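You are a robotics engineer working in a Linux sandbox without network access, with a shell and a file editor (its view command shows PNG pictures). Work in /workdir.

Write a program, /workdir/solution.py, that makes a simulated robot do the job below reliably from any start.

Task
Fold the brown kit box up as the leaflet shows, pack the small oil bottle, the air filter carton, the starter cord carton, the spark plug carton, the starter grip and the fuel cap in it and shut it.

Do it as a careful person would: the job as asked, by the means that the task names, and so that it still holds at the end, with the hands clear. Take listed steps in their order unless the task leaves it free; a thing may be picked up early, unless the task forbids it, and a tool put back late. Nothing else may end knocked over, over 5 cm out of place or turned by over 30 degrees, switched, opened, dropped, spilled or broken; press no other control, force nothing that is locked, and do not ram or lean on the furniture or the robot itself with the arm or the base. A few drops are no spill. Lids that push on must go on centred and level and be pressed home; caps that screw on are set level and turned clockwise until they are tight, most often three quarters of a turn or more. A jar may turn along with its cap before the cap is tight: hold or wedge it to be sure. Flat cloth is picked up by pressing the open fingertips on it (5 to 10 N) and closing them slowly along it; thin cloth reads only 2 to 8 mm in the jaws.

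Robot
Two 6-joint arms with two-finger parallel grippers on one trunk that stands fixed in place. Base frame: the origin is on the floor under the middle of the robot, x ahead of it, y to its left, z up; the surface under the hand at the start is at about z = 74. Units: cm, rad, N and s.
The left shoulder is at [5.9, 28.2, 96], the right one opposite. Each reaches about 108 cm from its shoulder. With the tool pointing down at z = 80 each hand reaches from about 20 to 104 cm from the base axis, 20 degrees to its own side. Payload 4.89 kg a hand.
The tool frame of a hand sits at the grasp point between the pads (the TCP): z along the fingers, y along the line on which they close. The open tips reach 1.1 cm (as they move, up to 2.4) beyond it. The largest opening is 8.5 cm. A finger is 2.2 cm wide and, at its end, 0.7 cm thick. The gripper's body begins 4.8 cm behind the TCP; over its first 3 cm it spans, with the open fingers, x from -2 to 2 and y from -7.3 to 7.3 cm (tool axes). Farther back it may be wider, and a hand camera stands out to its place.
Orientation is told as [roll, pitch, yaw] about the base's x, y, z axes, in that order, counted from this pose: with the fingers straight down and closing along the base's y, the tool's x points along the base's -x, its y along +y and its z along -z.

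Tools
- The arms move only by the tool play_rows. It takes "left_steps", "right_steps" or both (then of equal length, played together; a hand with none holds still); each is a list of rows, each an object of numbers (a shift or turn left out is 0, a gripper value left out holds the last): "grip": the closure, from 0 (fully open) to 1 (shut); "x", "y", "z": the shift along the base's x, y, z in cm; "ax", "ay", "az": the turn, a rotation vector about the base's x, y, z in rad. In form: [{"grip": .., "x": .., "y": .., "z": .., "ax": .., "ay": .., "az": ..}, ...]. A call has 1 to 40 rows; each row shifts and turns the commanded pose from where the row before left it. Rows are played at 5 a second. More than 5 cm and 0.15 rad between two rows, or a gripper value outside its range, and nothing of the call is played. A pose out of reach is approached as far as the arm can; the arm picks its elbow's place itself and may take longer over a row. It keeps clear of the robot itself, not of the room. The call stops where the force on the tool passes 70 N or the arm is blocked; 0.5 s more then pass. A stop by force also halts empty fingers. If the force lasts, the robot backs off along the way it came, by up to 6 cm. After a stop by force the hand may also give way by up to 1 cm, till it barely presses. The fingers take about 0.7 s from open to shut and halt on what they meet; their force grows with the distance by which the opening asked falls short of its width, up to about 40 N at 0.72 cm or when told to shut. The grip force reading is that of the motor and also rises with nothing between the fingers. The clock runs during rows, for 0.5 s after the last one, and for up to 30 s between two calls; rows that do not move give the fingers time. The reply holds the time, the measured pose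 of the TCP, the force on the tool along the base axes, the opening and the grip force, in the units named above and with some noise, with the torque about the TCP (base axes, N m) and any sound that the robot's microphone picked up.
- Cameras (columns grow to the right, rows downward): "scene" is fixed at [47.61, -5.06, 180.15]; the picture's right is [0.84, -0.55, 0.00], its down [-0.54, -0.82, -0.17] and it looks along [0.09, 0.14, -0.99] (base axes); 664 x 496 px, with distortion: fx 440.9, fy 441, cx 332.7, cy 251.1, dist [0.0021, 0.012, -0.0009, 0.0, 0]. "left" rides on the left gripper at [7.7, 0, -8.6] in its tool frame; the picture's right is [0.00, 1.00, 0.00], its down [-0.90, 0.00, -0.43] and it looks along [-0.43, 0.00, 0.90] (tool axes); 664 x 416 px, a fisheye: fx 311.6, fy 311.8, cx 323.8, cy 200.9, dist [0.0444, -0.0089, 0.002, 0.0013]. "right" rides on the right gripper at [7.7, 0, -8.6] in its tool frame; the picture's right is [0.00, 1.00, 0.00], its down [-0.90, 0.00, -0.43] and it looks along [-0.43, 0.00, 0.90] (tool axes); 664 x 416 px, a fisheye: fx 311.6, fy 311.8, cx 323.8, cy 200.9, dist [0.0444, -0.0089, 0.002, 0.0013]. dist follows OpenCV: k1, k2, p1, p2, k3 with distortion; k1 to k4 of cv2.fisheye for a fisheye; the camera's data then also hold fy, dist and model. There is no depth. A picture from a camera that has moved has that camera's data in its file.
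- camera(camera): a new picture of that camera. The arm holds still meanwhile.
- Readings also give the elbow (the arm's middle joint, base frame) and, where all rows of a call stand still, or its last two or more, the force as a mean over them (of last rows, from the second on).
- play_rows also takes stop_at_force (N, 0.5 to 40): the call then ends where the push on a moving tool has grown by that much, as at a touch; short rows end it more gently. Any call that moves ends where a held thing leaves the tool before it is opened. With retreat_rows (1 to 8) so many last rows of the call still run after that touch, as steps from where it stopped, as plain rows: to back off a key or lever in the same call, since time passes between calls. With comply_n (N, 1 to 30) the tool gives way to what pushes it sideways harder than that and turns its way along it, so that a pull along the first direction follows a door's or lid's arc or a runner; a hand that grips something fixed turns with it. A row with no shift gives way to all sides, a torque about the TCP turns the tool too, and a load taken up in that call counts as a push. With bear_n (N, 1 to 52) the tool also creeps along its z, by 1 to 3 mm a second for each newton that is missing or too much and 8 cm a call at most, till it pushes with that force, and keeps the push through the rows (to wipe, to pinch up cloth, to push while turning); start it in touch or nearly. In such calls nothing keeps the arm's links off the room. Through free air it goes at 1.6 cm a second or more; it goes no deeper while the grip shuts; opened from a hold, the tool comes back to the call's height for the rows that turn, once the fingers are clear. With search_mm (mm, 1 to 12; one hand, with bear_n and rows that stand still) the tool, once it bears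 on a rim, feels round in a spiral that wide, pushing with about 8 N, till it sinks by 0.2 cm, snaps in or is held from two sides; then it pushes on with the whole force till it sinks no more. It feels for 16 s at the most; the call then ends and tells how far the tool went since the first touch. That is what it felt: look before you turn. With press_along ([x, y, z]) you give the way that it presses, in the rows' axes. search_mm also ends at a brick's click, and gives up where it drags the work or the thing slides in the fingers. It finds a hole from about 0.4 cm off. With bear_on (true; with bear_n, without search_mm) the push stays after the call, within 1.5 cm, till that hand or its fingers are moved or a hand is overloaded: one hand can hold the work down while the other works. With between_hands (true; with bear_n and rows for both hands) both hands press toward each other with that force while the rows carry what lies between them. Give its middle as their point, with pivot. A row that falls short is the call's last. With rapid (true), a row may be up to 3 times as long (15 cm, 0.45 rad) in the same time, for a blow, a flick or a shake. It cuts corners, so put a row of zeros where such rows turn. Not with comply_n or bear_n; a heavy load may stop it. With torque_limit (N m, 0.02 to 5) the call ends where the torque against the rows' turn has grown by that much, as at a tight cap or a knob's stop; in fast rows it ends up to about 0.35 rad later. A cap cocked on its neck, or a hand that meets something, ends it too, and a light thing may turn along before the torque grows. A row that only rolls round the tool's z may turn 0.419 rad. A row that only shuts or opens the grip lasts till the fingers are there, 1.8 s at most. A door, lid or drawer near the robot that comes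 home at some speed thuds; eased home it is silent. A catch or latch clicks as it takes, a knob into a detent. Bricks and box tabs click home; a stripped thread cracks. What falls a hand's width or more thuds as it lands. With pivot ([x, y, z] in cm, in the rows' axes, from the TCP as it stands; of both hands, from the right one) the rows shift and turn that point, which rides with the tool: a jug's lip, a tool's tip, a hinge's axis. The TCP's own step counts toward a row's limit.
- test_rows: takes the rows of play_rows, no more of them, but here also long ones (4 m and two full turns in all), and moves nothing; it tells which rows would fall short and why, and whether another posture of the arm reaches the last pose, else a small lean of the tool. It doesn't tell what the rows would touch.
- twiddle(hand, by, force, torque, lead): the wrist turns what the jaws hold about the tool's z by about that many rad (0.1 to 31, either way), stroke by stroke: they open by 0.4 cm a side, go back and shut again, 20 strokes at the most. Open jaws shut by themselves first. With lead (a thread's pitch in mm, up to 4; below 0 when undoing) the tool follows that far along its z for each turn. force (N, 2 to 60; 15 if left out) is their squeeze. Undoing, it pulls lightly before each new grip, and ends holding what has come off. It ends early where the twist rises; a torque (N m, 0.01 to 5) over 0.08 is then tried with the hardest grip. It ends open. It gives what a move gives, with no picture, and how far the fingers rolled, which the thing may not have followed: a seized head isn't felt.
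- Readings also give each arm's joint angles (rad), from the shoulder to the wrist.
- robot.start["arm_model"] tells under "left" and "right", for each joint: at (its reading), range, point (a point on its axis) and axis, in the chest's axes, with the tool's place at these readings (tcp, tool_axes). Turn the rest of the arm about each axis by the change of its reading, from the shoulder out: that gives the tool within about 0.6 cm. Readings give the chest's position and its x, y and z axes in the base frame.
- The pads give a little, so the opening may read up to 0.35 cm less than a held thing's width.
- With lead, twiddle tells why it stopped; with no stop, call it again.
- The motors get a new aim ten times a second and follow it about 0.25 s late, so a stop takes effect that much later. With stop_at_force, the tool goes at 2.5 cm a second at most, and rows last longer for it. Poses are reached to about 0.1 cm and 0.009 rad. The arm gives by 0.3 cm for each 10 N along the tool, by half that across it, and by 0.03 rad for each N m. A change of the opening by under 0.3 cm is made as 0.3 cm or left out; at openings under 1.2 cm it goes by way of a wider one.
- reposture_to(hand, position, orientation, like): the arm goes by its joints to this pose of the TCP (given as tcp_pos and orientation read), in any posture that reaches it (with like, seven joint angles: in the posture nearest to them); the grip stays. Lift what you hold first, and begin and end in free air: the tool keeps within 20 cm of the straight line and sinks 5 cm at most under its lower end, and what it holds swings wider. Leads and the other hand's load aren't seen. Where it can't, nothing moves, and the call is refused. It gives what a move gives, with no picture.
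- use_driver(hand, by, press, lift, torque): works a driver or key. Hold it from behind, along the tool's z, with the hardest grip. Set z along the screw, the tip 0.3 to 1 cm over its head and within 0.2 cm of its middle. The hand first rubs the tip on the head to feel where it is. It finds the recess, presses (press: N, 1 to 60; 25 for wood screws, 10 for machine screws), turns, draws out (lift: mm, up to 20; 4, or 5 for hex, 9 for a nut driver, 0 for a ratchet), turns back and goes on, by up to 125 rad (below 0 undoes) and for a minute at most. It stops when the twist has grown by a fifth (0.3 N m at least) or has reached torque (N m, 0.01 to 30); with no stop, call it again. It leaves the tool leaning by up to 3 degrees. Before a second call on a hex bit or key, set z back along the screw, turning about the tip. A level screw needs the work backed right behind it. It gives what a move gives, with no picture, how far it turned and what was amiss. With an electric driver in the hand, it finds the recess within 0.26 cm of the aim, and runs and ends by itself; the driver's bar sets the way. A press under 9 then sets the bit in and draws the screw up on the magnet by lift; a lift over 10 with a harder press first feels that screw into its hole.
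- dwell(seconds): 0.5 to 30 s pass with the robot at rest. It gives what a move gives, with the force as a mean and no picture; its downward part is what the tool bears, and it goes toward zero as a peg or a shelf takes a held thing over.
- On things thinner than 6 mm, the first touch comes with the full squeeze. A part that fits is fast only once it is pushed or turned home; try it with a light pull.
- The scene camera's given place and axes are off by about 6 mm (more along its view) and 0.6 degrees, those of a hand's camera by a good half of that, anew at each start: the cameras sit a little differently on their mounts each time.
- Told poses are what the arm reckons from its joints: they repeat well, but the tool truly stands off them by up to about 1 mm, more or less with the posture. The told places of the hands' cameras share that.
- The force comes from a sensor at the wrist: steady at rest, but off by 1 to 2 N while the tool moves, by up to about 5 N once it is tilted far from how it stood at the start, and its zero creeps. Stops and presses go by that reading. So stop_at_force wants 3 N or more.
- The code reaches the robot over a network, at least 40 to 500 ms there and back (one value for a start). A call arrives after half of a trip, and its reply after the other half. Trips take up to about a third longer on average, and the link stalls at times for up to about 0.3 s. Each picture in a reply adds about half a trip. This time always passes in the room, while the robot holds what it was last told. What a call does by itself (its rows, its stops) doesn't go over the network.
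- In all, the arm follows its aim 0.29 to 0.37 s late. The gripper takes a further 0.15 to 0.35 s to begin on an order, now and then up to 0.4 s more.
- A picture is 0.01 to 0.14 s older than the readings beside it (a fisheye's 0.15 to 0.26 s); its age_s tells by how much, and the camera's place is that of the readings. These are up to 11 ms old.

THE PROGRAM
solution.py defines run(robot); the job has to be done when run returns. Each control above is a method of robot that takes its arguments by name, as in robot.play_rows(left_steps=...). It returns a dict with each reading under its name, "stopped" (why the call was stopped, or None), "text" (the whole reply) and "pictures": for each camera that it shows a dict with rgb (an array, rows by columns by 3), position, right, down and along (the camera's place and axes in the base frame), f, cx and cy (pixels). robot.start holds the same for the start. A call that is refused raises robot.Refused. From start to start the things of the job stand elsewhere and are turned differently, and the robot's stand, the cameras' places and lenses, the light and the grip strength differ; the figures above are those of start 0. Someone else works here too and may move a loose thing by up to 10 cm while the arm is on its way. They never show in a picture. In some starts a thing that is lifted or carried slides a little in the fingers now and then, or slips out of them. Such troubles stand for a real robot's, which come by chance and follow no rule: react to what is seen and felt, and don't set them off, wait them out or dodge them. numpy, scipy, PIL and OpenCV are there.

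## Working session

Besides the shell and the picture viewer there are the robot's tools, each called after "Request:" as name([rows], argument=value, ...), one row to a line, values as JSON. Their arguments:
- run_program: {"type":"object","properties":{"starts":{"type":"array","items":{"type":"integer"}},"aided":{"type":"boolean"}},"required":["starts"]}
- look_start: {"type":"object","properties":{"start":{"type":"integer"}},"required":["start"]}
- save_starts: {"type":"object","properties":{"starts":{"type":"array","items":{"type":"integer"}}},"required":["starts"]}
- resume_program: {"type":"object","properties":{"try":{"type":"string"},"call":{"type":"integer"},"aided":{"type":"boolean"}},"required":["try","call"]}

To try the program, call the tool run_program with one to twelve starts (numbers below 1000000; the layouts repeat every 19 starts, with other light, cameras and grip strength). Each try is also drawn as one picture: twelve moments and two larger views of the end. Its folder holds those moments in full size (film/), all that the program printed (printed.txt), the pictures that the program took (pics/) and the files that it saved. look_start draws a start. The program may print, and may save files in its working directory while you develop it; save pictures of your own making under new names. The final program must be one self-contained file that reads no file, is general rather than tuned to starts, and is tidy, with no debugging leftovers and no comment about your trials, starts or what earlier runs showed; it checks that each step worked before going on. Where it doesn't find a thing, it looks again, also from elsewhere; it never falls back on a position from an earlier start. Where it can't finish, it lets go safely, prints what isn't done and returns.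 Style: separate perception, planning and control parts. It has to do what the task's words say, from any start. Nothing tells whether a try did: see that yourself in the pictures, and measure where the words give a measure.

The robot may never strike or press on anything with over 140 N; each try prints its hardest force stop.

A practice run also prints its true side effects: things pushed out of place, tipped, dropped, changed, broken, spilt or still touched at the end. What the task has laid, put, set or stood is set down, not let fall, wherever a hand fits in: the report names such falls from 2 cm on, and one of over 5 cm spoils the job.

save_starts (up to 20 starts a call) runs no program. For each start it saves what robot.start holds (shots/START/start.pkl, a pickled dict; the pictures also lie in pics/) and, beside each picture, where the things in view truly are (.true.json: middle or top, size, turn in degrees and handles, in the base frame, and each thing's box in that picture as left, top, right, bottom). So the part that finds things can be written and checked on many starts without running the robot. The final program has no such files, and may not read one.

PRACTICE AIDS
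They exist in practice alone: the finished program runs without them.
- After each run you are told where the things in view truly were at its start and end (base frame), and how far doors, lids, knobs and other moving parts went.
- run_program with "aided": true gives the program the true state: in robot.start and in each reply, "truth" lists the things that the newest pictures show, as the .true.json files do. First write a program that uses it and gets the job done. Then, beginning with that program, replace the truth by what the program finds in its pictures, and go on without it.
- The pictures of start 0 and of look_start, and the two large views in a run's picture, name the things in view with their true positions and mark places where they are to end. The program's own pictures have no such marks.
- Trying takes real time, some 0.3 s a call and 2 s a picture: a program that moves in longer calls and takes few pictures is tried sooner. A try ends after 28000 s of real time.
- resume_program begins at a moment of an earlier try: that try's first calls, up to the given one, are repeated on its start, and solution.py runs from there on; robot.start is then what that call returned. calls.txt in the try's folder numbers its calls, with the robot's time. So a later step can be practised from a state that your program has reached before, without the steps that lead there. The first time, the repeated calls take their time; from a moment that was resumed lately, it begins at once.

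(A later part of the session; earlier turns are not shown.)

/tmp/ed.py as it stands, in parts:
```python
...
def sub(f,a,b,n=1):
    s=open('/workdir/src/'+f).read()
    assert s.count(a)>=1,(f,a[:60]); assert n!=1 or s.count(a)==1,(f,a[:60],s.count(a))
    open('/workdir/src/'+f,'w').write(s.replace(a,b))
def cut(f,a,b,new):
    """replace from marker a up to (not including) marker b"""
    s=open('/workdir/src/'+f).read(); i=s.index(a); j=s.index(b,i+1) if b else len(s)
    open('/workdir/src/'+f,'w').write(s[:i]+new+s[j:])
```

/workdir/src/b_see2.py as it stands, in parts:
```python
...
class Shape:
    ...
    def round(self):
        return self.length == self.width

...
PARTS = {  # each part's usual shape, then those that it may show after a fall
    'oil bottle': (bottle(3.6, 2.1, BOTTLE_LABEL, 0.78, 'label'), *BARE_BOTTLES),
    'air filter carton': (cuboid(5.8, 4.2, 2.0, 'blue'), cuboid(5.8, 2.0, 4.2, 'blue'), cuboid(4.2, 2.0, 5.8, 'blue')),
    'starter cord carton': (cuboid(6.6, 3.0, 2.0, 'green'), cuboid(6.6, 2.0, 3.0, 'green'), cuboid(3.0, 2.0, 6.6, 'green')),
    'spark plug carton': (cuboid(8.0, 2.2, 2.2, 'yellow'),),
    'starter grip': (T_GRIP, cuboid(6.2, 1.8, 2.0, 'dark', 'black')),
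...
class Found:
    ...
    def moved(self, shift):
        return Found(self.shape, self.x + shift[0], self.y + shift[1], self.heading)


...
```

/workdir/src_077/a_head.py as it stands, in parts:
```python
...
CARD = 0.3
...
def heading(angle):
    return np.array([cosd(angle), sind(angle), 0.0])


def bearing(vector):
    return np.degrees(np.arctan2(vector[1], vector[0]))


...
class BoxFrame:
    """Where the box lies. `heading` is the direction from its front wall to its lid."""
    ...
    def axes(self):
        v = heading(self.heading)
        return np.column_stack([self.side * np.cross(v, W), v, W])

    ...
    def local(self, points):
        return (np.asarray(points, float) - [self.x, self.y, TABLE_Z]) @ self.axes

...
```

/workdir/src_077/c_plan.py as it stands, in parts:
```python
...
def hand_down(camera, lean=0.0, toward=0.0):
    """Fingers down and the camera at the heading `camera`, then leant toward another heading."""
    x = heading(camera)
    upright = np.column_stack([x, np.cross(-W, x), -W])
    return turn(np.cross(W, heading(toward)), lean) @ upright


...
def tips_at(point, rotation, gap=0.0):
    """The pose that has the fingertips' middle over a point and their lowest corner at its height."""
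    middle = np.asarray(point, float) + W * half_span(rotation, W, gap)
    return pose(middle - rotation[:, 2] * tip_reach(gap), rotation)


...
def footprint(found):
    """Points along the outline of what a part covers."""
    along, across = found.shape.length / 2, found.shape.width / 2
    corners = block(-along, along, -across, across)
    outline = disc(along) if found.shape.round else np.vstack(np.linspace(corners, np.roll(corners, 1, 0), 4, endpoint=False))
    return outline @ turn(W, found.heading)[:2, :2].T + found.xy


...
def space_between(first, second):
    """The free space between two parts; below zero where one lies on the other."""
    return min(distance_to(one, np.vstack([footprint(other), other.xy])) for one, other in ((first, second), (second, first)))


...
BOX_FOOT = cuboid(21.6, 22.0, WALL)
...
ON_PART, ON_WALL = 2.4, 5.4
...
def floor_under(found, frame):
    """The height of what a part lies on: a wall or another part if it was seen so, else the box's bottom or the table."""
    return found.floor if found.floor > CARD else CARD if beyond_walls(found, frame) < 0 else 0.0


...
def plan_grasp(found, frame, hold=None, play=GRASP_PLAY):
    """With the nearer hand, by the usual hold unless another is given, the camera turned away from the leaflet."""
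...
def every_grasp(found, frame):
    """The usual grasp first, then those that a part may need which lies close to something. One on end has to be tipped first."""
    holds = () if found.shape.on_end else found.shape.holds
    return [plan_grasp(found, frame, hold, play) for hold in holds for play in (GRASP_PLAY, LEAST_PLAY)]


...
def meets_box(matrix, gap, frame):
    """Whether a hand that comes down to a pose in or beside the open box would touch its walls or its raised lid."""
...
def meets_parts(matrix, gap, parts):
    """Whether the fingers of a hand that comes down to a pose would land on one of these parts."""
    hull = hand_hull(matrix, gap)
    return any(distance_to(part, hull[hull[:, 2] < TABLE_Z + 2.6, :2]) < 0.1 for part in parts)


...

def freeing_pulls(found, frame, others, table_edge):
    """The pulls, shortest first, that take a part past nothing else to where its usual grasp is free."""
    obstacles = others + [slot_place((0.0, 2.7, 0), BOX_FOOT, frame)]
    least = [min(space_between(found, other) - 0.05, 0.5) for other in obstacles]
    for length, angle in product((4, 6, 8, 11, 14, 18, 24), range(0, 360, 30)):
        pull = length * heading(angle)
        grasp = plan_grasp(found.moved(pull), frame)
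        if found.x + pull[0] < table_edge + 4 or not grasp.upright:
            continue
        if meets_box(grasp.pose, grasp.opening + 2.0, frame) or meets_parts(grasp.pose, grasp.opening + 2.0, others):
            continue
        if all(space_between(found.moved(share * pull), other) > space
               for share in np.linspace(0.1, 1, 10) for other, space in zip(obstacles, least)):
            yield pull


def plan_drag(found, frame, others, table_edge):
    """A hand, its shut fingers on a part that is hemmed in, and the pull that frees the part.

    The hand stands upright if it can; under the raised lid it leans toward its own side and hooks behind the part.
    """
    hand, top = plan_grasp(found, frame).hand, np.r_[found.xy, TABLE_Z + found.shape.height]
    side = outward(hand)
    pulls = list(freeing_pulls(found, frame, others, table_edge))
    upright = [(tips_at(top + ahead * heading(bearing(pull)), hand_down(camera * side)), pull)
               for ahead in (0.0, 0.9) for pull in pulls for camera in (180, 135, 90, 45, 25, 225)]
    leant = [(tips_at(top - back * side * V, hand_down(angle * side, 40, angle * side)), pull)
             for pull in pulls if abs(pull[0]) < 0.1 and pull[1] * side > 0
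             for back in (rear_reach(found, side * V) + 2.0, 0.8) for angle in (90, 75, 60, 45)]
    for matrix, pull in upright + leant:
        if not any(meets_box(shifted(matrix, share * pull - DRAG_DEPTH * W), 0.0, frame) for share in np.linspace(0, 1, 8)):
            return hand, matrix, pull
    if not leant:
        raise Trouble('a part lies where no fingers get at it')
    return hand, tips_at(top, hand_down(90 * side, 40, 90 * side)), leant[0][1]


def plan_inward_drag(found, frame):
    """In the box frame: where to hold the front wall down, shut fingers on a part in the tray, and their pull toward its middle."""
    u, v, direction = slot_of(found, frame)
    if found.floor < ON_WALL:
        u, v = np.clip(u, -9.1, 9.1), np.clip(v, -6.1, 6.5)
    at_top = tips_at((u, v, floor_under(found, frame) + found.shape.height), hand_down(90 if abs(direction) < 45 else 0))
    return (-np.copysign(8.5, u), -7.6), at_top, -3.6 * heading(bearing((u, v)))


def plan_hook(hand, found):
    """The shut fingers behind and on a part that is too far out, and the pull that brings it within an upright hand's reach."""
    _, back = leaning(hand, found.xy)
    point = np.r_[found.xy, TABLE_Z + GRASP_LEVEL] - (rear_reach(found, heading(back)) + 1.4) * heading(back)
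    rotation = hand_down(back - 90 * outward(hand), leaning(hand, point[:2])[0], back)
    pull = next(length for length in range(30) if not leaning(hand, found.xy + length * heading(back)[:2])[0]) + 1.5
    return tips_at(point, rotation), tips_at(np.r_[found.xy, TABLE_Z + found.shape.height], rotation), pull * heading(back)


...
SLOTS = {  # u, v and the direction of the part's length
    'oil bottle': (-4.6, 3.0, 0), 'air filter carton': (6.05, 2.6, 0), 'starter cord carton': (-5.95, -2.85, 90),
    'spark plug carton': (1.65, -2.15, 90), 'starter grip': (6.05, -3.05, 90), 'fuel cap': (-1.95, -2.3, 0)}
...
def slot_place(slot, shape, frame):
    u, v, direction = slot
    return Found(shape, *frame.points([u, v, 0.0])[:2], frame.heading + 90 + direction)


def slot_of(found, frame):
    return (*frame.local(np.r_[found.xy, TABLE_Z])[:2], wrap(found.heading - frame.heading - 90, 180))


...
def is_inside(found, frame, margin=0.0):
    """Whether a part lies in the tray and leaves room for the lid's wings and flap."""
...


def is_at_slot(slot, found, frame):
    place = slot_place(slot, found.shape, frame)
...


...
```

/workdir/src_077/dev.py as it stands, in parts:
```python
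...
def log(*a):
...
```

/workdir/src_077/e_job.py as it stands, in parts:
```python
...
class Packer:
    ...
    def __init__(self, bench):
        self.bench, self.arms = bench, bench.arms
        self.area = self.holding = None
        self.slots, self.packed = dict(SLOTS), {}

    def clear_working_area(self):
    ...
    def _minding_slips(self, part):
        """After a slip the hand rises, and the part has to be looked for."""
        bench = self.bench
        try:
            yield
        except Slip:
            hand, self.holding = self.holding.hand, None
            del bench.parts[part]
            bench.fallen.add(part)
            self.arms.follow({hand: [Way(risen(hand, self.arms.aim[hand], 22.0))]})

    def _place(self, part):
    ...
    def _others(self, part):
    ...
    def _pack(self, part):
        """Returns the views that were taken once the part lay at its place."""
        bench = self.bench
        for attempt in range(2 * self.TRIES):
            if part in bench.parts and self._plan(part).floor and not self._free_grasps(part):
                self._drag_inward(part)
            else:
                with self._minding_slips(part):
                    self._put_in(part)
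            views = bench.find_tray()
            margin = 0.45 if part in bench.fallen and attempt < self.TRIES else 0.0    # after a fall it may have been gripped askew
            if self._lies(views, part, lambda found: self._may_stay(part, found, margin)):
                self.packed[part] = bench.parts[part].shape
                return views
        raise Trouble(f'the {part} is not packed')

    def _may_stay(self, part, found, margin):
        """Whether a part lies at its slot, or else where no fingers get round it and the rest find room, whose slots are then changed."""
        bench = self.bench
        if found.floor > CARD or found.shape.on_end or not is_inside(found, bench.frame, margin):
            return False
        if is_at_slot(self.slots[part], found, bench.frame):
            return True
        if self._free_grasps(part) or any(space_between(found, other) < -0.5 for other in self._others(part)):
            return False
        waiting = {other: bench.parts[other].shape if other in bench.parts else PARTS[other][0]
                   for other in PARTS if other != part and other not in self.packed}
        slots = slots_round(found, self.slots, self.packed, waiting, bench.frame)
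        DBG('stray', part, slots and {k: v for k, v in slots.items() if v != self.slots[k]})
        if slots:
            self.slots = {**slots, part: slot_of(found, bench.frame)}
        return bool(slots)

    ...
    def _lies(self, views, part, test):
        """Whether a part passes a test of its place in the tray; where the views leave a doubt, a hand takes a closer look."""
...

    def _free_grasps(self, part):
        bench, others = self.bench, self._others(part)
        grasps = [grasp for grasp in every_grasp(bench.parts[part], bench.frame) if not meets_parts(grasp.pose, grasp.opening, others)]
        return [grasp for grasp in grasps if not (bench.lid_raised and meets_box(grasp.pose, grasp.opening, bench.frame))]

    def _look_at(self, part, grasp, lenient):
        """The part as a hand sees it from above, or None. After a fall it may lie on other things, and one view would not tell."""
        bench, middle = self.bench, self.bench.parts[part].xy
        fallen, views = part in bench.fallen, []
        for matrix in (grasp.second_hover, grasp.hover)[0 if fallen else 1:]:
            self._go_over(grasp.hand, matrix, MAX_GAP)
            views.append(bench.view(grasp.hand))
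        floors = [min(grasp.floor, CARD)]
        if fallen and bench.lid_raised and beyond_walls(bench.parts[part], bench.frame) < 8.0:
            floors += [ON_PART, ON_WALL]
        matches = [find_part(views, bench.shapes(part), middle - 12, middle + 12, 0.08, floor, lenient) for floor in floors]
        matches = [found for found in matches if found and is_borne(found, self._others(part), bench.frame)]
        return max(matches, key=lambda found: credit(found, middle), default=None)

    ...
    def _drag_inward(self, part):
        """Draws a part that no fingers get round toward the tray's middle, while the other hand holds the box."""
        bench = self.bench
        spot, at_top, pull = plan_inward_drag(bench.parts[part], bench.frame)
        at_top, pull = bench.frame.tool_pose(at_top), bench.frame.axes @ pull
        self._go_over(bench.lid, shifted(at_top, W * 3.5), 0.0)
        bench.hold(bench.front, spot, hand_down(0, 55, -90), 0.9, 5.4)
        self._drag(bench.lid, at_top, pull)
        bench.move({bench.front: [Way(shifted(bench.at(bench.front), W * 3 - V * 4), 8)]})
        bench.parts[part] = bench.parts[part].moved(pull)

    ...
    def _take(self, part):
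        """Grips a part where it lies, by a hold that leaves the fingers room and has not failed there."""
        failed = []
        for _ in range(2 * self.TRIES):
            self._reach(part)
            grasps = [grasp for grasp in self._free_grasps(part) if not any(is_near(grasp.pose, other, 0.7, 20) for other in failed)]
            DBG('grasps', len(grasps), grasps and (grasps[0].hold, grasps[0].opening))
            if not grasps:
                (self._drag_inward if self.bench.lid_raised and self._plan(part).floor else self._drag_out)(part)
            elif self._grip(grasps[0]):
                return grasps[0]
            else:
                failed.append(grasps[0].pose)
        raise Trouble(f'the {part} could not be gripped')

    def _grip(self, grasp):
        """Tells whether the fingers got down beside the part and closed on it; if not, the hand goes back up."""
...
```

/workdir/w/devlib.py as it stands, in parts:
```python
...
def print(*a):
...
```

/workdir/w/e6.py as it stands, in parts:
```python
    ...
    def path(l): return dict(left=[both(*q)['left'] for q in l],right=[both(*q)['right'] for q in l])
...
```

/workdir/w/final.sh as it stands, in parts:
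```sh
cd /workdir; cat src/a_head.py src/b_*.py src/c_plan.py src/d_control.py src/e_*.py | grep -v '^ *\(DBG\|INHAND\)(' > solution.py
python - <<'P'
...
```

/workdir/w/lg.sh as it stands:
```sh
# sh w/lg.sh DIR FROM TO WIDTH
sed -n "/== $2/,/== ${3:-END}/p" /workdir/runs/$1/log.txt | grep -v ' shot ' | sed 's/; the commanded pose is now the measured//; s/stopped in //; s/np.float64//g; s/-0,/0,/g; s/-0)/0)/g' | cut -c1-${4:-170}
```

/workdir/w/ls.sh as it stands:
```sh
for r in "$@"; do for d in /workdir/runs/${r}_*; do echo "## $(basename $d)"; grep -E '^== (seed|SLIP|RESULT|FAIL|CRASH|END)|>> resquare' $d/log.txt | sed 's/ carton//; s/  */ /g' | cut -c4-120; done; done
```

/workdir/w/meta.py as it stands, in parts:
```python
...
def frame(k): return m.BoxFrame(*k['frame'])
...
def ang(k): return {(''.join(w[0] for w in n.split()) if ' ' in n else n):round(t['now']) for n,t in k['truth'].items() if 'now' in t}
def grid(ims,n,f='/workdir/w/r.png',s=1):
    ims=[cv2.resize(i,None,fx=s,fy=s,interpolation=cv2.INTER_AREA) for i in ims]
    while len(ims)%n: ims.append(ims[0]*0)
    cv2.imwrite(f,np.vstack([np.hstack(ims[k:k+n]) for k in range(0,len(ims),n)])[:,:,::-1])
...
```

Request:
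run_program(starts=[126,108], aided=true)

```text
start 126: the program ran to its end; ended at 627 s after 251 calls; force stops 0; side effects: none; picture: runs/078_start126/film.png
truly, at the start (base frame, cm): brown kit box middle [55.9, 17.7, 74.1], turned -165.0 degrees; small oil bottle middle [58.7, -26.5, 75.0], turned 90.0 degrees; brown kit box inside top [56.0, 17.5, 74.3], turned -165.0 degrees; air filter carton middle [77.1, 50.1, 75.0], turned 8.0 degrees; starter cord carton middle [74.3, 40.7, 75.0], turned 178.0 degrees; spark plug carton middle [46.7, 41.9, 75.1], turned -114.0 degrees; starter grip middle [44.7, -20.3, 74.9], turned -130.0 degrees; fuel cap middle [72.1, -25.6, 75.0], turned 19.0 degrees; brown kit box lid flap middle [63.8, -11.9, 74.1], turned to 0.0 degrees (shut 90.0, open 0.0); brown kit box lid middle [61.3, -2.5, 74.1], turned to 0.0 degrees (shut 90.0, open 0.0); brown kit box left lid wing middle [73.1, 0.3, 74.1], turned to 0.0 degrees (shut 90.0, open 0.0); brown kit box right lid wing middle [49.6, -6.0, 74.1], turned to 0.0 degrees (shut 90.0, open 0.0); brown kit box wall top middle [52.4, 30.9, 74.1], turned to -0.0 degrees (shut 90.0, open 0.0); brown kit box inner wall middle [51.7, 33.6, 74.1], turned to -0.0 degrees (shut 90.0, open 0.0); brown kit box front wall middle [53.2, 28.1, 74.1], turned to -0.0 degrees (shut 90.0, open 0.0); brown kit box back wall middle [58.7, 7.3, 74.1], turned to -0.0 degrees (shut 90.0, open 0.0)
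truly, at the end (base frame, cm): brown kit box middle [53.4, 6.6, 74.1], turned -180.0 degrees; brown kit box wall top middle [53.3, 14.5, 79.3], turned to 90.1 degrees (shut 90.0, open 0.0); brown kit box lid middle [53.4, 5.9, 79.3], turned to 92.1 degrees (shut 90.0, open 0.0); brown kit box lid flap middle [53.3, 13.7, 77.2], turned to 87.5 degrees (shut 90.0, open 0.0); brown kit box inner wall middle [53.3, 14.1, 76.7], turned to 89.1 degrees (shut 90.0, open 0.0); brown kit box front wall middle [53.3, 14.8, 76.7], turned to 89.4 degrees (shut 90.0, open 0.0); brown kit box back wall middle [53.4, -1.6, 76.7], turned to 87.5 degrees (shut 90.0, open 0.0); brown kit box right lid wing middle [43.3, 6.2, 77.3], turned to 93.5 degrees (shut 90.0, open 0.0); brown kit box right side middle [42.7, 6.6, 76.7], turned to 89.2 degrees (shut 90.0, open 0.0); brown kit box left side middle [64.1, 6.7, 76.7], turned to 89.2 degrees (shut 90.0, open 0.0); box leaflet middle [93.5, 17.7, 87.3], turned -77.0 degrees
truly, parts that move: brown kit box lid flap turns from 90 (shut) to 0 (open) degrees: 0 at the start, 0 to 125.1 on the way, 87.5 at the end; brown kit box lid turns from 90 (shut) to 0 (open) degrees: 0 at the start, -0.3 to 92.1 on the way, 92.1 at the end; brown kit box left lid wing turns from 90 (shut) to 0 (open) degrees: 0 at the start, 0 to 165.5 on the way, 95.3 at the end; brown kit box right lid wing turns from 90 (shut) to 0 (open) degrees: 0 at the start, 0 to 162.5 on the way, 93.5 at the end; brown kit box wall top turns from 90 (shut) to 0 (open) degrees: -0 at the start, -0 to 97.4 on the way, 90.1 at the end; brown kit box inner wall turns from 90 (shut) to 0 (open) degrees: -0 at the start, -0 to 110.1 on the way, 89.1 at the end; brown kit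 box front wall turns from 90 (shut) to 0 (open) degrees: -0 at the start, -0.1 to 90.5 on the way, 89.4 at the end; brown kit box back wall turns from 90 (shut) to 0 (open) degrees: -0 at the start, -0.1 to 90.5 on the way, 87.5 at the end
The box is folded, packed and shut.

start 108: the program ran to its end; ended at 592 s after 238 calls; force stops 0; side effects: none; picture: runs/078_start108/film.png
truly, at the start (base frame, cm): brown kit box middle [55.4, 10.7, 74.1], turned 169.0 degrees; small oil bottle middle [66.2, -25.4, 75.0], turned -119.0 degrees; brown kit box inside top [55.3, 10.6, 74.3], turned 169.0 degrees; air filter carton middle [61.3, 36.6, 75.0], turned 173.0 degrees; starter cord carton middle [78.8, 43.3, 75.0], turned 60.0 degrees; spark plug carton middle [51.5, 37.2, 75.1], turned 164.0 degrees; starter grip middle [82.2, -32.2, 74.9], turned -67.0 degrees; fuel cap middle [57.7, -36.4, 75.0], turned 24.0 degrees; brown kit box inner wall middle [58.7, 26.9, 74.1], turned to -0.0 degrees (shut 90.0, open 0.0); brown kit box lid flap middle [49.3, -19.3, 74.1], turned to 0.0 degrees (shut 90.0, open 0.0); brown kit box wall top middle [58.1, 24.1, 74.1], turned to -0.0 degrees (shut 90.0, open 0.0); brown kit box lid middle [51.2, -9.8, 74.1], turned to 0.0 degrees (shut 90.0, open 0.0); brown kit box front wall middle [57.5, 21.3, 74.1], turned to -0.0 degrees (shut 90.0, open 0.0); brown kit box left front ear middle [70.5, 18.7, 74.1], turned to -0.0 degrees (shut 90.0, open 0.0); brown kit box left lid wing middle [63.1, -12.5, 74.1], turned to 0.0 degrees (shut 90.0, open 0.0); brown kit box right lid wing middle [39.2, -7.7, 74.1], turned to 0.0 degrees (shut 90.0, open 0.0)
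truly, at the end (base frame, cm): brown kit box middle [52.7, 7.6, 74.1], turned -178.0 degrees; brown kit box wall top middle [52.5, 15.5, 79.3], turned to 89.8 degrees (shut 90.0, open 0.0); brown kit box lid middle [52.7, 7.1, 79.2], turned to 90.3 degrees (shut 90.0, open 0.0); brown kit box lid flap middle [52.5, 14.7, 77.1], turned to 89.8 degrees (shut 90.0, open 0.0); brown kit box front wall middle [52.5, 15.8, 76.7], turned to 89.4 degrees (shut 90.0, open 0.0); brown kit box inner wall middle [52.5, 15.1, 76.7], turned to 89.4 degrees (shut 90.0, open 0.0); brown kit box back wall middle [52.9, -0.6, 76.7], turned to 89.8 degrees (shut 90.0, open 0.0); brown kit box right lid wing middle [42.6, 7.1, 77.3], turned to 93.3 degrees (shut 90.0, open 0.0); brown kit box left side middle [63.4, 7.9, 76.7], turned to 89.2 degrees (shut 90.0, open 0.0); brown kit box right side middle [42.0, 7.3, 76.7], turned to 89.2 degrees (shut 90.0, open 0.0); box leaflet middle [88.9, 2.2, 87.3], turned -97.0 degrees
truly, parts that move: brown kit box inner wall turns from 90 (shut) to 0 (open) degrees: -0 at the start, -0 to 109.2 on the way, 89.4 at the end; brown kit box lid flap turns from 90 (shut) to 0 (open) degrees: 0 at the start, 0 to 124.8 on the way, 89.8 at the end; brown kit box wall top turns from 90 (shut) to 0 (open) degrees: -0 at the start, -0 to 97.8 on the way, 89.8 at the end; brown kit box lid turns from 90 (shut) to 0 (open) degrees: 0 at the start, -0.3 to 90.3 on the way, 90.3 at the end; brown kit box front wall turns from 90 (shut) to 0 (open) degrees: -0 at the start, -0 to 90.5 on the way, 89.4 at the end; brown kit box left front ear turns from 90 (shut) to 0 (open) degrees: -0 at the start, -54.8 to 158.5 on the way, 89.6 at the end; brown kit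 box left lid wing turns from 90 (shut) to 0 (open) degrees: 0 at the start, 0 to 166.6 on the way, 95.6 at the end; brown kit box right lid wing turns from 90 (shut) to 0 (open) degrees: 0 at the start, 0 to 162.5 on the way, 93.3 at the end
The box is folded, packed and shut.
```

```bash
cd /workdir && for s in 126 108; do echo == $s; grep -n 'left the tool\|inhand\|thud' runs/078_start$s/log.txt | sed 's/; the commanded pose.*measured o[a-z]*//' | cut -c1-170; done; sh w/lg.sh 078_start126 pack END 150 | head -24; grep -h 'inhand' runs/0[56]*/log.txt | python3 -c "
import sys,re,collections
d=collections.defaultdict(list)
for l in sys.stdin:
    m=re.search(r'inhand (.*) \[(.*)\] planned (\S+) tilt (\d+)',l)
    if m: d[m.group(1)].append([float(x) for x in m.group(2).split()]+[float(m.group(3)),int(m.group(4))])
import numpy as np
np.set_printoptions(precision=2,suppress=True,linewidth=200)
for p,v in d.items():
    v=np.array(v); z=v[:,2]-np.median(v[:,2]); print(p,len(v),'median',np.median(v,0),'slid:',np.sort(z[abs(z)>0.25]),'tilt',np.sort(v[(v[:,4]>8)&(v[:,4]<80),4]))
"
```

```text
== 126
24:>> inhand oil bottle [-0.62 -0.17  1.83] planned -0.7 tilt 0
39:>> inhand starter grip [-0.07 -0.05  1.99] planned 0.0 tilt 0
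47:#37  73s L(4.3,1.8,8.7) F(-0,-1,1) g8.5/0 R(14.1,32.3,8.6) F(0,0,-0) g8.5/0 !! stopped in row 3 (right hand): the held thing left the tool; the commanded pose is now t
117:#89  239s L(-0.1,-6.8,3.8) F(-0,0,3) g2.8/3 !! stopped in row 31 (left hand): the held thing left the tool; the commanded pose is now the measured  iw=55 fw=90 wt=97 
191:>> inhand oil bottle [-0.52  0.05  1.75] planned -0.7 tilt 0
211:>> inhand air filter carton [0.02 0.01 2.03] planned 0.0 tilt 0
231:>> inhand starter cord carton [ 0.04 -0.07  1.96] planned 0.0 tilt 0
251:>> inhand spark plug carton [ 0.   -0.03  1.81] planned 0.0 tilt 0
271:>> inhand starter grip [-0.11 -0.03  2.06] planned 0.0 tilt 0
291:>> inhand fuel cap [-0.06  0.09  1.78] planned 0.0 tilt 0
316:#239  608s L(-0.1,-7.6,7.8) F(0,-3,-1) g0.0/28 R(0.1,5.5,6.7) F(-0,4,2) g8.1/2 !! stopped in row 2 (right hand): the held thing left the tool; the commanded pose is n
320:#243  614s L(-0.0,-10.2,9.2) F(2,-1,0) g0.0/28 !! stopped in row 5 (right hand): the held thing left the tool; the commanded pose is now the measured  bw=90 lid=82 lf
== 108
17:#13  25s L(4.9,-4.9,8.5) F(-1,-1,-0) g8.5/0 R(-2.8,26.3,8.6) F(1,-0,-1) g8.5/0 !! stopped in row 3 (right hand): the held thing left the tool; the commanded pose is no
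34:>> inhand oil bottle [ 0.52 -0.    1.83] planned 0.7 tilt 0
102:#77  213s L(-0.1,-6.8,3.9) F(0,-1,2) g3.0/3 !! stopped in row 31 (left hand): the held thing left the tool; the commanded pose is now the measured  iw=52 wt=98 fw=90 
176:>> inhand oil bottle [ 0.49 -0.03  1.83] planned 0.7 tilt 0
196:>> inhand air filter carton [-0.12  0.    1.72] planned 0.0 tilt 0
216:>> inhand starter cord carton [-0.   -0.    1.87] planned 0.0 tilt 0
236:>> inhand spark plug carton [-0.07 -0.03  1.79] planned 0.0 tilt 0
256:>> inhand starter grip [-0.25  0.01  2.05] planned 0.0 tilt 0
276:>> inhand fuel cap [-0.09  0.    1.65] planned 0.0 tilt 0
305:#231  580s R(-0.0,4.8,5.1) F(0,1,1) g8.4/0 !! stopped in row 2 (right hand): the held thing left the tool; the commanded pose is now the measured  bw=90 lid=89 lf=91
== pack call 138 t 372 err(0.2,0.1,-0.0) lf=17 llw=96 rlw=94 wt=90 iw=89 fw=89 bw=35 ls=89 lfe=90 lbe=88 rfe=90 rs=89 rbe=88
#139  377s L(-0.1,-9.1,28.1) F(0,0,1) g8.5/0 R(-0.0,19.5,28.0) F(0,0,-1) g8.5/0 lf=48 box=(53.2, 6.5, 74.1, -180.0, 0)
>> sharpen True err(-0.2,0.0,0.2) [0.99]
#142  380s L(-2.1,-35.6,24.0) F(0,0,1) g8.5/0 
#143  384s R(-8.0,41.2,12.8) F(0,0,0) g8.5/0 
>> find oil bottle -0.1,0.1,0/0.97@0.0 (array([-8.2, 40.6,  1. ]), 89, 0)
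>> grasps 8 (Hold(width=3.6, along=-0.7, across=0.0, twist=0.0), 5.2)
#145  386s R(-8.1,41.2,5.3) F(0,-1,0) g5.2/0 
#146  388s R(-8.1,41.2,2.8) F(-1,0,0) g5.2/0 
#147  391s R(-8.1,41.2,2.8) F(-1,0,-1) g3.6/34 
#148  396s R(-3.9,3.0,12.5) F(-1,0,-1) g3.6/34 
>> inhand oil bottle [-0.52  0.05  1.75] planned -0.7 tilt 0
#150  398s R(-3.9,2.9,12.8) F(-1,0,-2) g3.6/34 
#151  403s R(-3.9,3.0,3.1) F(0,0,0) g3.6/34 
#152  406s R(-3.9,3.0,3.1) F(0,-1,0) g4.3/0 
#153  407s R(-3.8,3.0,12.0) F(0,0,-1) g4.3/0 
#154  411s L(0.0,-9.0,28.0) F(0,0,2) g8.5/0 R(0.0,19.5,28.0) F(-1,0,-1) g8.5/0 
>> sharpen True err(-0.1,0.0,0.3) [0.99]
>> find oil bottle 0.1,0.0,0/0.82@0.3 (array([-4.44,  2.88,  1.3 ]), 1, 0)
#157  415s R(-1.7,48.5,24.1) F(0,-1,0) g8.5/0 
#158  422s L(-24.0,-43.9,12.9) F(0,0,1) g8.5/0 
>> find air filter carton -0.0,0.1,0/0.97@0.0 (array([-23.99, -43.51,   1.  ]), 8, 0)
>> grasps 16 (Hold(width=4.2, along=0.0, across=0.0, twist=0.0), 5.800000000000001)
#160  424s L(-24.0,-43.6,5.2) F(0,0,1) g5.8/0 
oil bottle 86 median [0.55 0.   1.79 0.7  0.  ] slid: [0.87] tilt [72.]
fuel cap 69 median [-0.04  0.01  1.71  0.    0.  ] slid: [] tilt [79.]
air filter carton 58 median [0.09 0.   1.74 0.   0.  ] slid: [-0.98] tilt [72.]
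starter cord carton 58 median [0.09 0.02 1.88 0.   0.  ] slid: [-0.38  0.27  0.29] tilt [72.]
spark plug carton 64 median [0.04 0.   1.82 0.   0.  ] slid: [0.28] tilt [72.]
starter grip 71 median [-0.1   0.01  1.99  0.    0.  ] slid: [0.36 0.66] tilt []
```

```bash
cd /workdir && sed -n 10,24p runs/045_start2/calls.txt | tr '\n' ';'; echo; sed -n '/^#14 /,/^#20 /p' runs/045_start2/log.txt | cut -c1-200; printf 'def run(robot):\n    robot.dwell(seconds=2.0)\n' > solution.py
```

```text
10 14.7 s camera;11 20.7 s play_rows;12 24.1 s play_rows;13 24.3 s camera;14 26.5 s play_rows;15 28.6 s play_rows;16 31.0 s play_rows;17 32.9 s play_rows;18 34.1 s play_rows;19 35.4 s play_rows;20 38.4 s play_rows;21 38.6 s camera;22 40.0 s play_rows;23 46.2 s play_rows;24 46.4 s camera;
#14  26s R(-23.7,26.0,5.4) F(-1,-0,0) g5.2/0 
#15  29s R(-23.8,26.0,2.8) F(-0,0,-0) g5.2/0 
#16  31s R(-23.8,26.0,2.8) F(-0,-0,0) g3.6/24 
#17  33s R(-25.6,32.0,7.0) F(-0,-0,-0) g2.9/0 !! stopped in row 6 (right hand): the held thing left the tool; the commanded pose is now the measured  
#18  34s R(-25.6,32.0,14.0) F(-0,0,-1) g2.9/0 
#19  35s L(15.2,-25.5,24.0) F(0,0,0) g8.5/0 
#20  38s R(-23.8,26.0,12.8) F(-0,-0,0) g8.5/0 
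```

Request:
resume_program(try="045_start2", call=19)

```text
start 2: the program ran to its end; ended at 38 s after 1 calls; force stops 0; side effects: small oil bottle was let fall 3 cm into its place; picture: runs/079_start2/film.png
truly, at the start (base frame, cm): brown kit box middle [66.2, 12.3, 74.1], turned 145.0 degrees; small oil bottle middle [70.7, -21.9, 75.0], turned 117.0 degrees; brown kit box inside top [66.1, 12.1, 74.3], turned 145.0 degrees; air filter carton middle [79.7, 44.1, 75.0], turned -143.0 degrees; starter cord carton middle [58.0, 36.5, 75.0], turned -25.0 degrees; spark plug carton middle [50.0, 48.6, 75.1], turned -77.0 degrees; starter grip middle [91.0, -29.2, 74.9], turned -140.0 degrees; fuel cap middle [76.5, -33.9, 75.0], turned 28.0 degrees; brown kit box right front ear middle [61.4, 28.6, 74.1], turned to -0.0 degrees (shut 90.0, open 0.0); brown kit box right side middle [55.3, 19.8, 74.1], turned to 0.0 degrees (shut 90.0, open 0.0); brown kit box right back ear middle [49.3, 11.0, 74.1], turned to 0.0 degrees (shut 90.0, open 0.0); brown kit box front wall middle [72.3, 21.1, 74.1], turned to -0.0 degrees (shut 90.0, open 0.0); brown kit box wall top middle [73.9, 23.5, 74.1], turned to -0.0 degrees (shut 90.0, open 0.0); brown kit box inner wall middle [75.5, 25.8, 74.1], turned to -0.0 degrees (shut 90.0, open 0.0); brown kit box left lid wing middle [64.1, -12.1, 74.1], turned to 0.0 degrees (shut 90.0, open 0.0); brown kit box back wall middle [60.1, 3.4, 74.1], turned to -0.0 degrees (shut 90.0, open 0.0)
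truly, at the end (base frame, cm): brown kit box middle [66.2, 12.3, 74.1], turned 145.0 degrees; small oil bottle middle [70.6, -22.5, 75.0], turned 127.0 degrees; brown kit box inside top [66.1, 12.1, 74.3], turned 145.0 degrees; air filter carton middle [79.7, 44.1, 75.0], turned -143.0 degrees; starter cord carton middle [58.0, 36.5, 75.0], turned -25.0 degrees; spark plug carton middle [50.0, 48.6, 75.1], turned -77.0 degrees; starter grip middle [91.0, -29.2, 74.9], turned -140.0 degrees; fuel cap middle [76.5, -33.9, 75.0], turned 28.0 degrees; brown kit box left lid wing middle [64.1, -12.1, 74.1], turned to 0.0 degrees (shut 90.0, open 0.0); brown kit box right front ear middle [61.4, 28.6, 74.1], turned to -0.0 degrees (shut 90.0, open 0.0); brown kit box left back ear middle [71.0, -4.0, 74.1], turned to 0.0 degrees (shut 90.0, open 0.0); brown kit box lid flap middle [48.8, -13.0, 74.1], turned to 0.0 degrees (shut 90.0, open 0.0); brown kit box inner wall middle [75.5, 25.8, 74.1], turned to -0.0 degrees (shut 90.0, open 0.0); brown kit box wall top middle [73.9, 23.5, 74.1], turned to -0.0 degrees (shut 90.0, open 0.0); brown kit box lid middle [54.3, -5.0, 74.1], turned to 0.0 degrees (shut 90.0, open 0.0); brown kit box front wall middle [72.3, 21.1, 74.1], turned to -0.0 degrees (shut 90.0, open 0.0)
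truly, parts that move: brown kit box right front ear turns from 90 (shut) to 0 (open) degrees: -0 at the start, -0 to -0 on the way, -0 at the end; brown kit box right side turns from 90 (shut) to 0 (open) degrees: 0 at the start, 0 to 0 on the way, 0 at the end; brown kit box right back ear turns from 90 (shut) to 0 (open) degrees: 0 at the start, 0 to 0 on the way, 0 at the end; brown kit box front wall turns from 90 (shut) to 0 (open) degrees: -0 at the start, -0 to -0 on the way, -0 at the end; brown kit box wall top turns from 90 (shut) to 0 (open) degrees: -0 at the start, -0 to -0 on the way, -0 at the end; brown kit box inner wall turns from 90 (shut) to 0 (open) degrees: -0 at the start, -0 to -0 on the way, -0 at the end; brown kit box left lid wing turns from 90 (shut) to 0 (open) degrees: 0 at the start, 0 to 0 on the way, 0 at the end; brown kit box back wall turns from 90 (shut) to 0 (open) degrees: -0 at the start, -0 to -0 on the way, -0 at the end
```

```bash
cd /workdir && python - <<'E'
import sys; sys.path.insert(0,'/workdir/w')
from ed import *
cut('c_plan.py',"def freeing_pulls(","def plan_drag(",'''def free_grasps(found, frame, others, walled=True):
    """The grasps that leave the hand clear of the other parts and, once it stands, of the box."""
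    grasps = [grasp for grasp in every_grasp(found, frame) if not meets_parts(grasp.pose, grasp.opening, others)]
    return [grasp for grasp in grasps if not (walled and meets_box(grasp.pose, grasp.opening, frame))]


def is_clear_pull(found, pull, obstacles):
    """Whether a part that is pulled along keeps its distance from everything."""
    least = [min(space_between(found, other) - 0.05, 0.5) for other in obstacles]
    return all(space_between(found.moved(share * pull), other) > space
               for share in np.linspace(0.1, 1, 10) for other, space in zip(obstacles, least))


def freeing_pulls(found, frame, others, table_edge):
    """The pulls, shortest first, that take a part on the table past nothing else to where its usual grasp is free."""
    for length, angle in product((4, 6, 8, 11, 14, 18, 24), range(0, 360, 30)):
        pull = length * heading(angle)
        grasp = plan_grasp(found.moved(pull), frame)
        if found.x + pull[0] < table_edge + 4 or not grasp.upright:
            continue
        if meets_box(grasp.pose, grasp.opening + 2.0, frame) or meets_parts(grasp.pose, grasp.opening + 2.0, others):
            continue
        if is_clear_pull(found, pull, others + [slot_place((0.0, 2.7, 0), BOX_FOOT, frame)]):
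            yield pull


''')
cut('c_plan.py',"def plan_inward_drag(","def plan_hook(",'''def plan_inward_drag(found, frame, others):
    """In the box frame: where to hold the front wall down, shut fingers on a part in the tray, and their pull.

    That is the shortest one which frees a grasp even if the part lags, or else one toward the tray's middle.
    """
    def frees(pull):
        ends = [found.moved(frame.axes @ pull * share) for share in (1.0, 0.7)]
        return (is_inside(ends[0], frame) and is_clear_pull(found, frame.axes @ pull, others)
                and all(free_grasps(end, frame, others) for end in ends))

    u, v, direction = slot_of(found, frame)
    if found.floor < ON_WALL:
        u, v = np.clip(u, -9.1, 9.1), np.clip(v, -6.1, 6.5)
    pulls = (length * heading(angle) for length, angle in product((2.5, 4, 6, 8), range(0, 360, 30)))
    pull = next(filter(frees, pulls), -3.6 * heading(bearing((u, v))))
    at_top = tips_at((u, v, floor_under(found, frame) + found.shape.height), hand_down(90 if abs(direction) < 45 else 0))
    return (-np.copysign(8.5, u + pull[0] / 2), -7.6), at_top, pull


''')
sub('e_job.py',"plan_inward_drag(bench.parts[part], bench.frame)","plan_inward_drag(bench.parts[part], bench.frame, self._others(part))")
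sub('e_job.py',"Draws a part that no fingers get round toward the tray's middle, while","Draws a part in the tray that no fingers get round into the open, while")
cut('e_job.py',"    def _free_grasps(self, part):","    def _look_at(",'''    def _free_grasps(self, part):
        return free_grasps(self.bench.parts[part], self.bench.frame, self._others(part), self.bench.lid_raised)

''')
sub('e_job.py',"""            margin = 0.45 if part in bench.fallen and attempt < self.TRIES else 0.0    # after a fall it may have been gripped askew
            if self._lies(views, part, lambda found: self._may_stay(part, found, margin)):
""","""            if self._lies(views, part, lambda found: self._may_stay(part, found, strict=attempt < self.TRIES)):
""")
cut('e_job.py',"    def _may_stay(","        if is_at_slot(self.slots[part], found, bench.frame):",'''    def _may_stay(self, part, found, strict):
        """Whether a part lies at its slot, or else where no fingers get round it and the rest find room, whose slots are then changed.

        Strictly, a part that fell has to be set down anew, and well inside, since it may have been gripped askew.
        """
        bench = self.bench
        margin = 0.45 if strict and part in bench.fallen else 0.0
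        if (strict and part in self.loose) or found.floor > CARD or found.shape.on_end or not is_inside(found, bench.frame, margin):
            return False
''')
sub('e_job.py',"        self.slots, self.packed = dict(SLOTS), {}\n","        self.slots, self.packed, self.loose = dict(SLOTS), {}, set()\n")
sub('e_job.py',"            bench.fallen.add(part)\n","            bench.fallen.add(part)\n            self.loose.add(part)\n")
sub('e_job.py',"""            elif self._grip(grasps[0]):
""","""            elif self._grip(grasps[0]):
                self.loose.discard(part)
""")
E
cat > w/t4.py <<'E'
import sys,time; sys.path.insert(0,'/workdir/w')
from meta import *
rng=np.random.default_rng(0); f=m.BoxFrame(58,7,-90); names=list(m.PARTS)
for k,p in enumerate(names):
    others=[m.slot_place(m.SLOTS[q],m.PARTS[q][0],f) for q in names[:k]]
    n=free=planned=inward=on=0; t=0
    while n<60:
        g=m.slot_place((rng.uniform(-10,10),rng.uniform(-7.5,8),rng.uniform(0,180)),m.PARTS[p][0],f)
        u,v,_=f.local(np.insert(m.footprint(g),2,74,axis=1)).T
        if abs(u).max()>10.4 or v.min()<-7.4 or v.max()>8: continue
        if any(m.space_between(g,o)<0 for o in others): on+=1; continue
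        n+=1
        if m.free_grasps(g,f,others): free+=1; continue
        t0=time.time(); _,_,pull=m.plan_inward_drag(g,f,others); t=max(t,time.time()-t0)
        if abs(np.linalg.norm(pull)-3.6)>0.01: planned+=1
        uu,vv,_=m.slot_of(g,f); pl=f.axes@(-3.6*m.heading(m.bearing((uu,vv))))
        if m.is_clear_pull(g,pl,others) and m.free_grasps(g.moved(pl),f,others): inward+=1
    print(p,'on others',on,'floor',n,'free',free,'planned',planned,'(inward would do',inward,') t',round(t,1))
E
python w/t4.py; cat w/mks.sh; sed -n 1,80p w/slip.py 2>/dev/null
```

```text
oil bottle on others 0 floor 60 free 47 planned 13 (inward would do 13 ) t 0.0
air filter carton on others 48 floor 60 free 48 planned 11 (inward would do 7 ) t 0.0
starter cord carton on others 154 floor 60 free 48 planned 9 (inward would do 4 ) t 0.0
spark plug carton on others 403 floor 60 free 41 planned 15 (inward would do 9 ) t 0.0
starter grip on others 2211 floor 60 free 12 planned 3 (inward would do 0 ) t 0.0
fuel cap on others 2926 floor 60 free 0 planned 0 (inward would do 0 ) t 0.1
# sh w/mks.sh RESUME UNTIL SEED WHO
cd /workdir; sh w/mk.sh "$1" "$2"; echo "SEED=${3:-None}; WHO=${4:-list(PARTS)}" >> solution.py; cat w/slip.py >> solution.py

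# dev: let parts slip on their way to the tray
import time as _time
SEED = SEED if SEED is not None else int(_time.time() * 1000) % 100000
log('== seed', SEED); _rng = np.random.default_rng(SEED); _slipped = set(); _carry0 = Packer._carry
def _carry_slipping(s, grasp, poses):
    part = pname(grasp.shape); f = s.bench.frame
    if SPY.step != 'pack' or part in _slipped or traceback.extract_stack()[-2].name != '_put_in' or part not in WHO: return _carry0(s, grasp, poses)
    _slipped.add(part); fine = [poses[0]]
    for a, b in zip(poses, poses[1:]):
        n = int(np.linalg.norm(difference(a, b)[:3]) / 2.8) + 1; fine += [between(a, b, (k + 1) / n) for k in range(n)]
    loc = np.array([f.local(m[:3, 3]) for m in fine]); ok = np.flatnonzero((abs(loc[:, 0]) < 16) & (loc[:, 1] > -17) & (loc[:, 1] < 12))
    k = int(_rng.choice(ok)); ways = [Way(m, 14.1) for m in fine[:k + 3]]; ways[k] = replace(ways[k], gap=grasp.hold.width + 1.2); ways[-1] = replace(ways[-1], rest=1.0)
    s.arms.follow({grasp.hand: ways}); s.bench.view(grasp.hand); t = SPY.truth[tname(part)]
    log('== SLIP', part, 'call', SPY.n, f.local(t['centre']), round(wrap(t['yaw'] - f.heading - 90, 180)), t['tilt']); raise Slip('dev')
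Packer._carry = _carry_slipping

_pack1 = Packer._pack
def _pack_on(s, part):
    t0 = s.arms.readings['t']
    try: r = _pack1(s, part); out = 'ok'
    except Trouble as e:
        out = 'FAILED ' + str(e)[:80]; s.lower_held_part(); s.holding = None; s.bench.withdraw('left'); s.bench.withdraw('right'); s.bench.parts.pop(part, None); r = s.bench.find_tray()
    t = SPY.truth[tname(part)]; log('== RESULT', part, out, round(s.arms.readings['t'] - t0), 's', s.bench.frame.local(t['centre']), t['tilt'])
    if part == CAP and out != 'ok' or FAILS and part == CAP: raise Trouble('dev end')
    if out != 'ok': FAILS.append(part)
    return r
FAILS = []
Packer._pack = _pack_on
```

```bash
cd /workdir && python - <<'E'
import glob,re
tot=0
for f in sorted(glob.glob('runs/0[4-7]*/log.txt')):
    L=[l for l in open(f) if l.startswith('#') and 'shot' not in l[:20]]
    for a,b,c in zip(L,L[1:],L[2:]):
        if 'left the tool' in c and len(re.findall(r'[LR]\(',c))==1:
            m=re.search(r'([LR])\(([^)]*)\) F\S* g(\d\.\d)/(\d+)',b); n=re.search(r'([LR])\(([^)]*)\) F\S* g(\d\.\d)',c)
            if m and n and 1.9<float(m.group(3))<6.5 and int(m.group(4))>15 and float(n.group(3))<float(m.group(3))-0.3 and abs(float(m.group(2).split(',')[1]))+abs(float(m.group(2).split(',')[0]))>0 and not (abs(float(n.group(2).split(',')[0]))<0.5):
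                print(f.split('/')[1],c.split()[1],m.group(1),m.group(2),'->',n.group(2),'g',m.group(3),re.search(r'row \d+',c).group(0))
E
```

```text
041_start7 50s R -1.3,45.1,2.8 -> -2.1,47.7,7.0 g 3.6 row 5
045_start17 463s L -15.9,-30.9,2.9 -> -13.5,-30.5,11.0 g 2.2 row 5
045_start2 33s R -23.8,26.0,2.8 -> -25.6,32.0,7.0 g 3.6 row 6
045_start2 485s L 0.9,-28.6,2.9 -> 0.6,-27.6,11.0 g 3.0 row 5
045_start5 436s L -21.3,-24.5,3.0 -> -10.8,-22.1,11.0 g 2.9 row 11
052_start24 428s L -24.8,-24.1,2.9 -> -11.2,-16.4,11.0 g 3.0 row 16
052_start45 524s L -11.8,-49.0,2.9 -> -11.7,-48.8,11.0 g 2.2 row 5
052_start48 407s R -2.8,42.1,2.9 -> -3.5,30.3,21.4 g 3.6 row 13
052_start48 544s L -20.5,-32.3,2.9 -> -16.1,-32.4,11.0 g 2.2 row 7
052_start48 557s L -19.3,-32.7,2.9 -> -17.5,-32.7,10.9 g 2.2 row 4
052_start52 496s L 6.6,-32.9,2.9 -> 6.6,-32.7,11.0 g 2.2 row 5
053_start54 481s L -4.6,56.8,2.7 -> 1.0,28.7,21.4 g 4.2 row 20
053_start54 664s R -29.2,-20.9,2.8 -> -14.9,-20.7,11.0 g 4.0 row 11
053_start67 33s R -15.8,37.9,2.8 -> -20.8,44.7,7.0 g 3.6 row 7
056_start108 520s R -28.7,40.7,2.9 -> -17.5,38.0,12.5 g 3.0 row 10
056_start108 558s R -21.3,40.7,2.9 -> -21.1,40.7,12.4 g 3.0 row 5
063_start75 484s R -23.9,27.4,2.9 -> -17.5,19.2,12.5 g 3.0 row 13
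063_start77 534s L 4.3,-30.1,2.9 -> 4.2,-29.3,10.9 g 2.2 row 5
063_start85 471s L -4.2,-40.9,2.7 -> 2.3,-13.6,11.0 g 4.2 row 15
063_start86 37s R -15.7,38.0,2.8 -> -20.8,44.7,7.1 g 3.6 row 7
067_start108 500s R -28.9,40.6,2.9 -> -8.6,4.0,12.5 g 3.0 row 25
067_start123 569s L -12.5,-33.0,2.9 -> -4.4,-15.5,11.0 g 2.2 row 15
076_start88 636s L 2.8,-4.5,2.7 -> -11.5,-22.9,11.0 g 5.8 row 13
076_start88 929s R 6.9,40.5,2.9 -> -17.5,17.5,12.5 g 3.0 row 20
```

```bash
cd /workdir && cat w/final.sh && sh w/final.sh && wc -l solution.py && python w/fake2.py 0 9 2>&1 | tail -30
```

```text
cd /workdir; cat src/a_head.py src/b_*.py src/c_plan.py src/d_control.py src/e_*.py | grep -v '^ *\(DBG\|INHAND\)(' > solution.py
python - <<'P'
import ast,collections
s=open('/workdir/solution.py').read(); t=ast.parse(s); used=collections.Counter(); defs=[]
for n in ast.walk(t):
    if isinstance(n,ast.Name):
        if isinstance(n.ctx,ast.Load): used[n.id]+=1
        else: defs.append(n.id)
    elif isinstance(n,ast.Attribute):
        if isinstance(n.ctx,ast.Load): used[n.attr]+=1
        else: defs.append(n.attr)
    elif isinstance(n,(ast.FunctionDef,ast.ClassDef)): defs.append(n.name)
    elif isinstance(n,ast.alias): defs.append((n.asname or n.name))
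print('unused',sorted({d for d in defs if not used[d]}))
for f in ast.walk(t):
    if isinstance(f,ast.FunctionDef):
        L={n.id for n in ast.walk(f) if isinstance(n,ast.Name) and isinstance(n.ctx,ast.Load)}
        S={n.id for n in ast.walk(f) if isinstance(n,ast.Name) and isinstance(n.ctx,ast.Store)}|{a.arg for a in f.args.args}
        if S-L-{'_','self'}: print('local',f.name,S-L-{'_','self'})
print(len(s.splitlines()),'lines, widest',max(map(len,s.splitlines())), sum(len(l)>140 for l in s.splitlines()),'over 140')
P
unused ['_', '__init__', 'run']
2141 lines, widest 140 0 over 140
2141 solution.py
0 calls 239 t 598 ['old_front2029/oll_front2051/_play1418:c3.4', 'old_front2029/oll_front2057/_play1418:c4.4', 'The box is folded, packed and shut.']
9 calls 238 t 596 ['old_front2029/oll_front2051/_play1418:c3.4', 'old_front2029/oll_front2057/_play1418:c4.4', 'The box is folded, packed and shut.']
```

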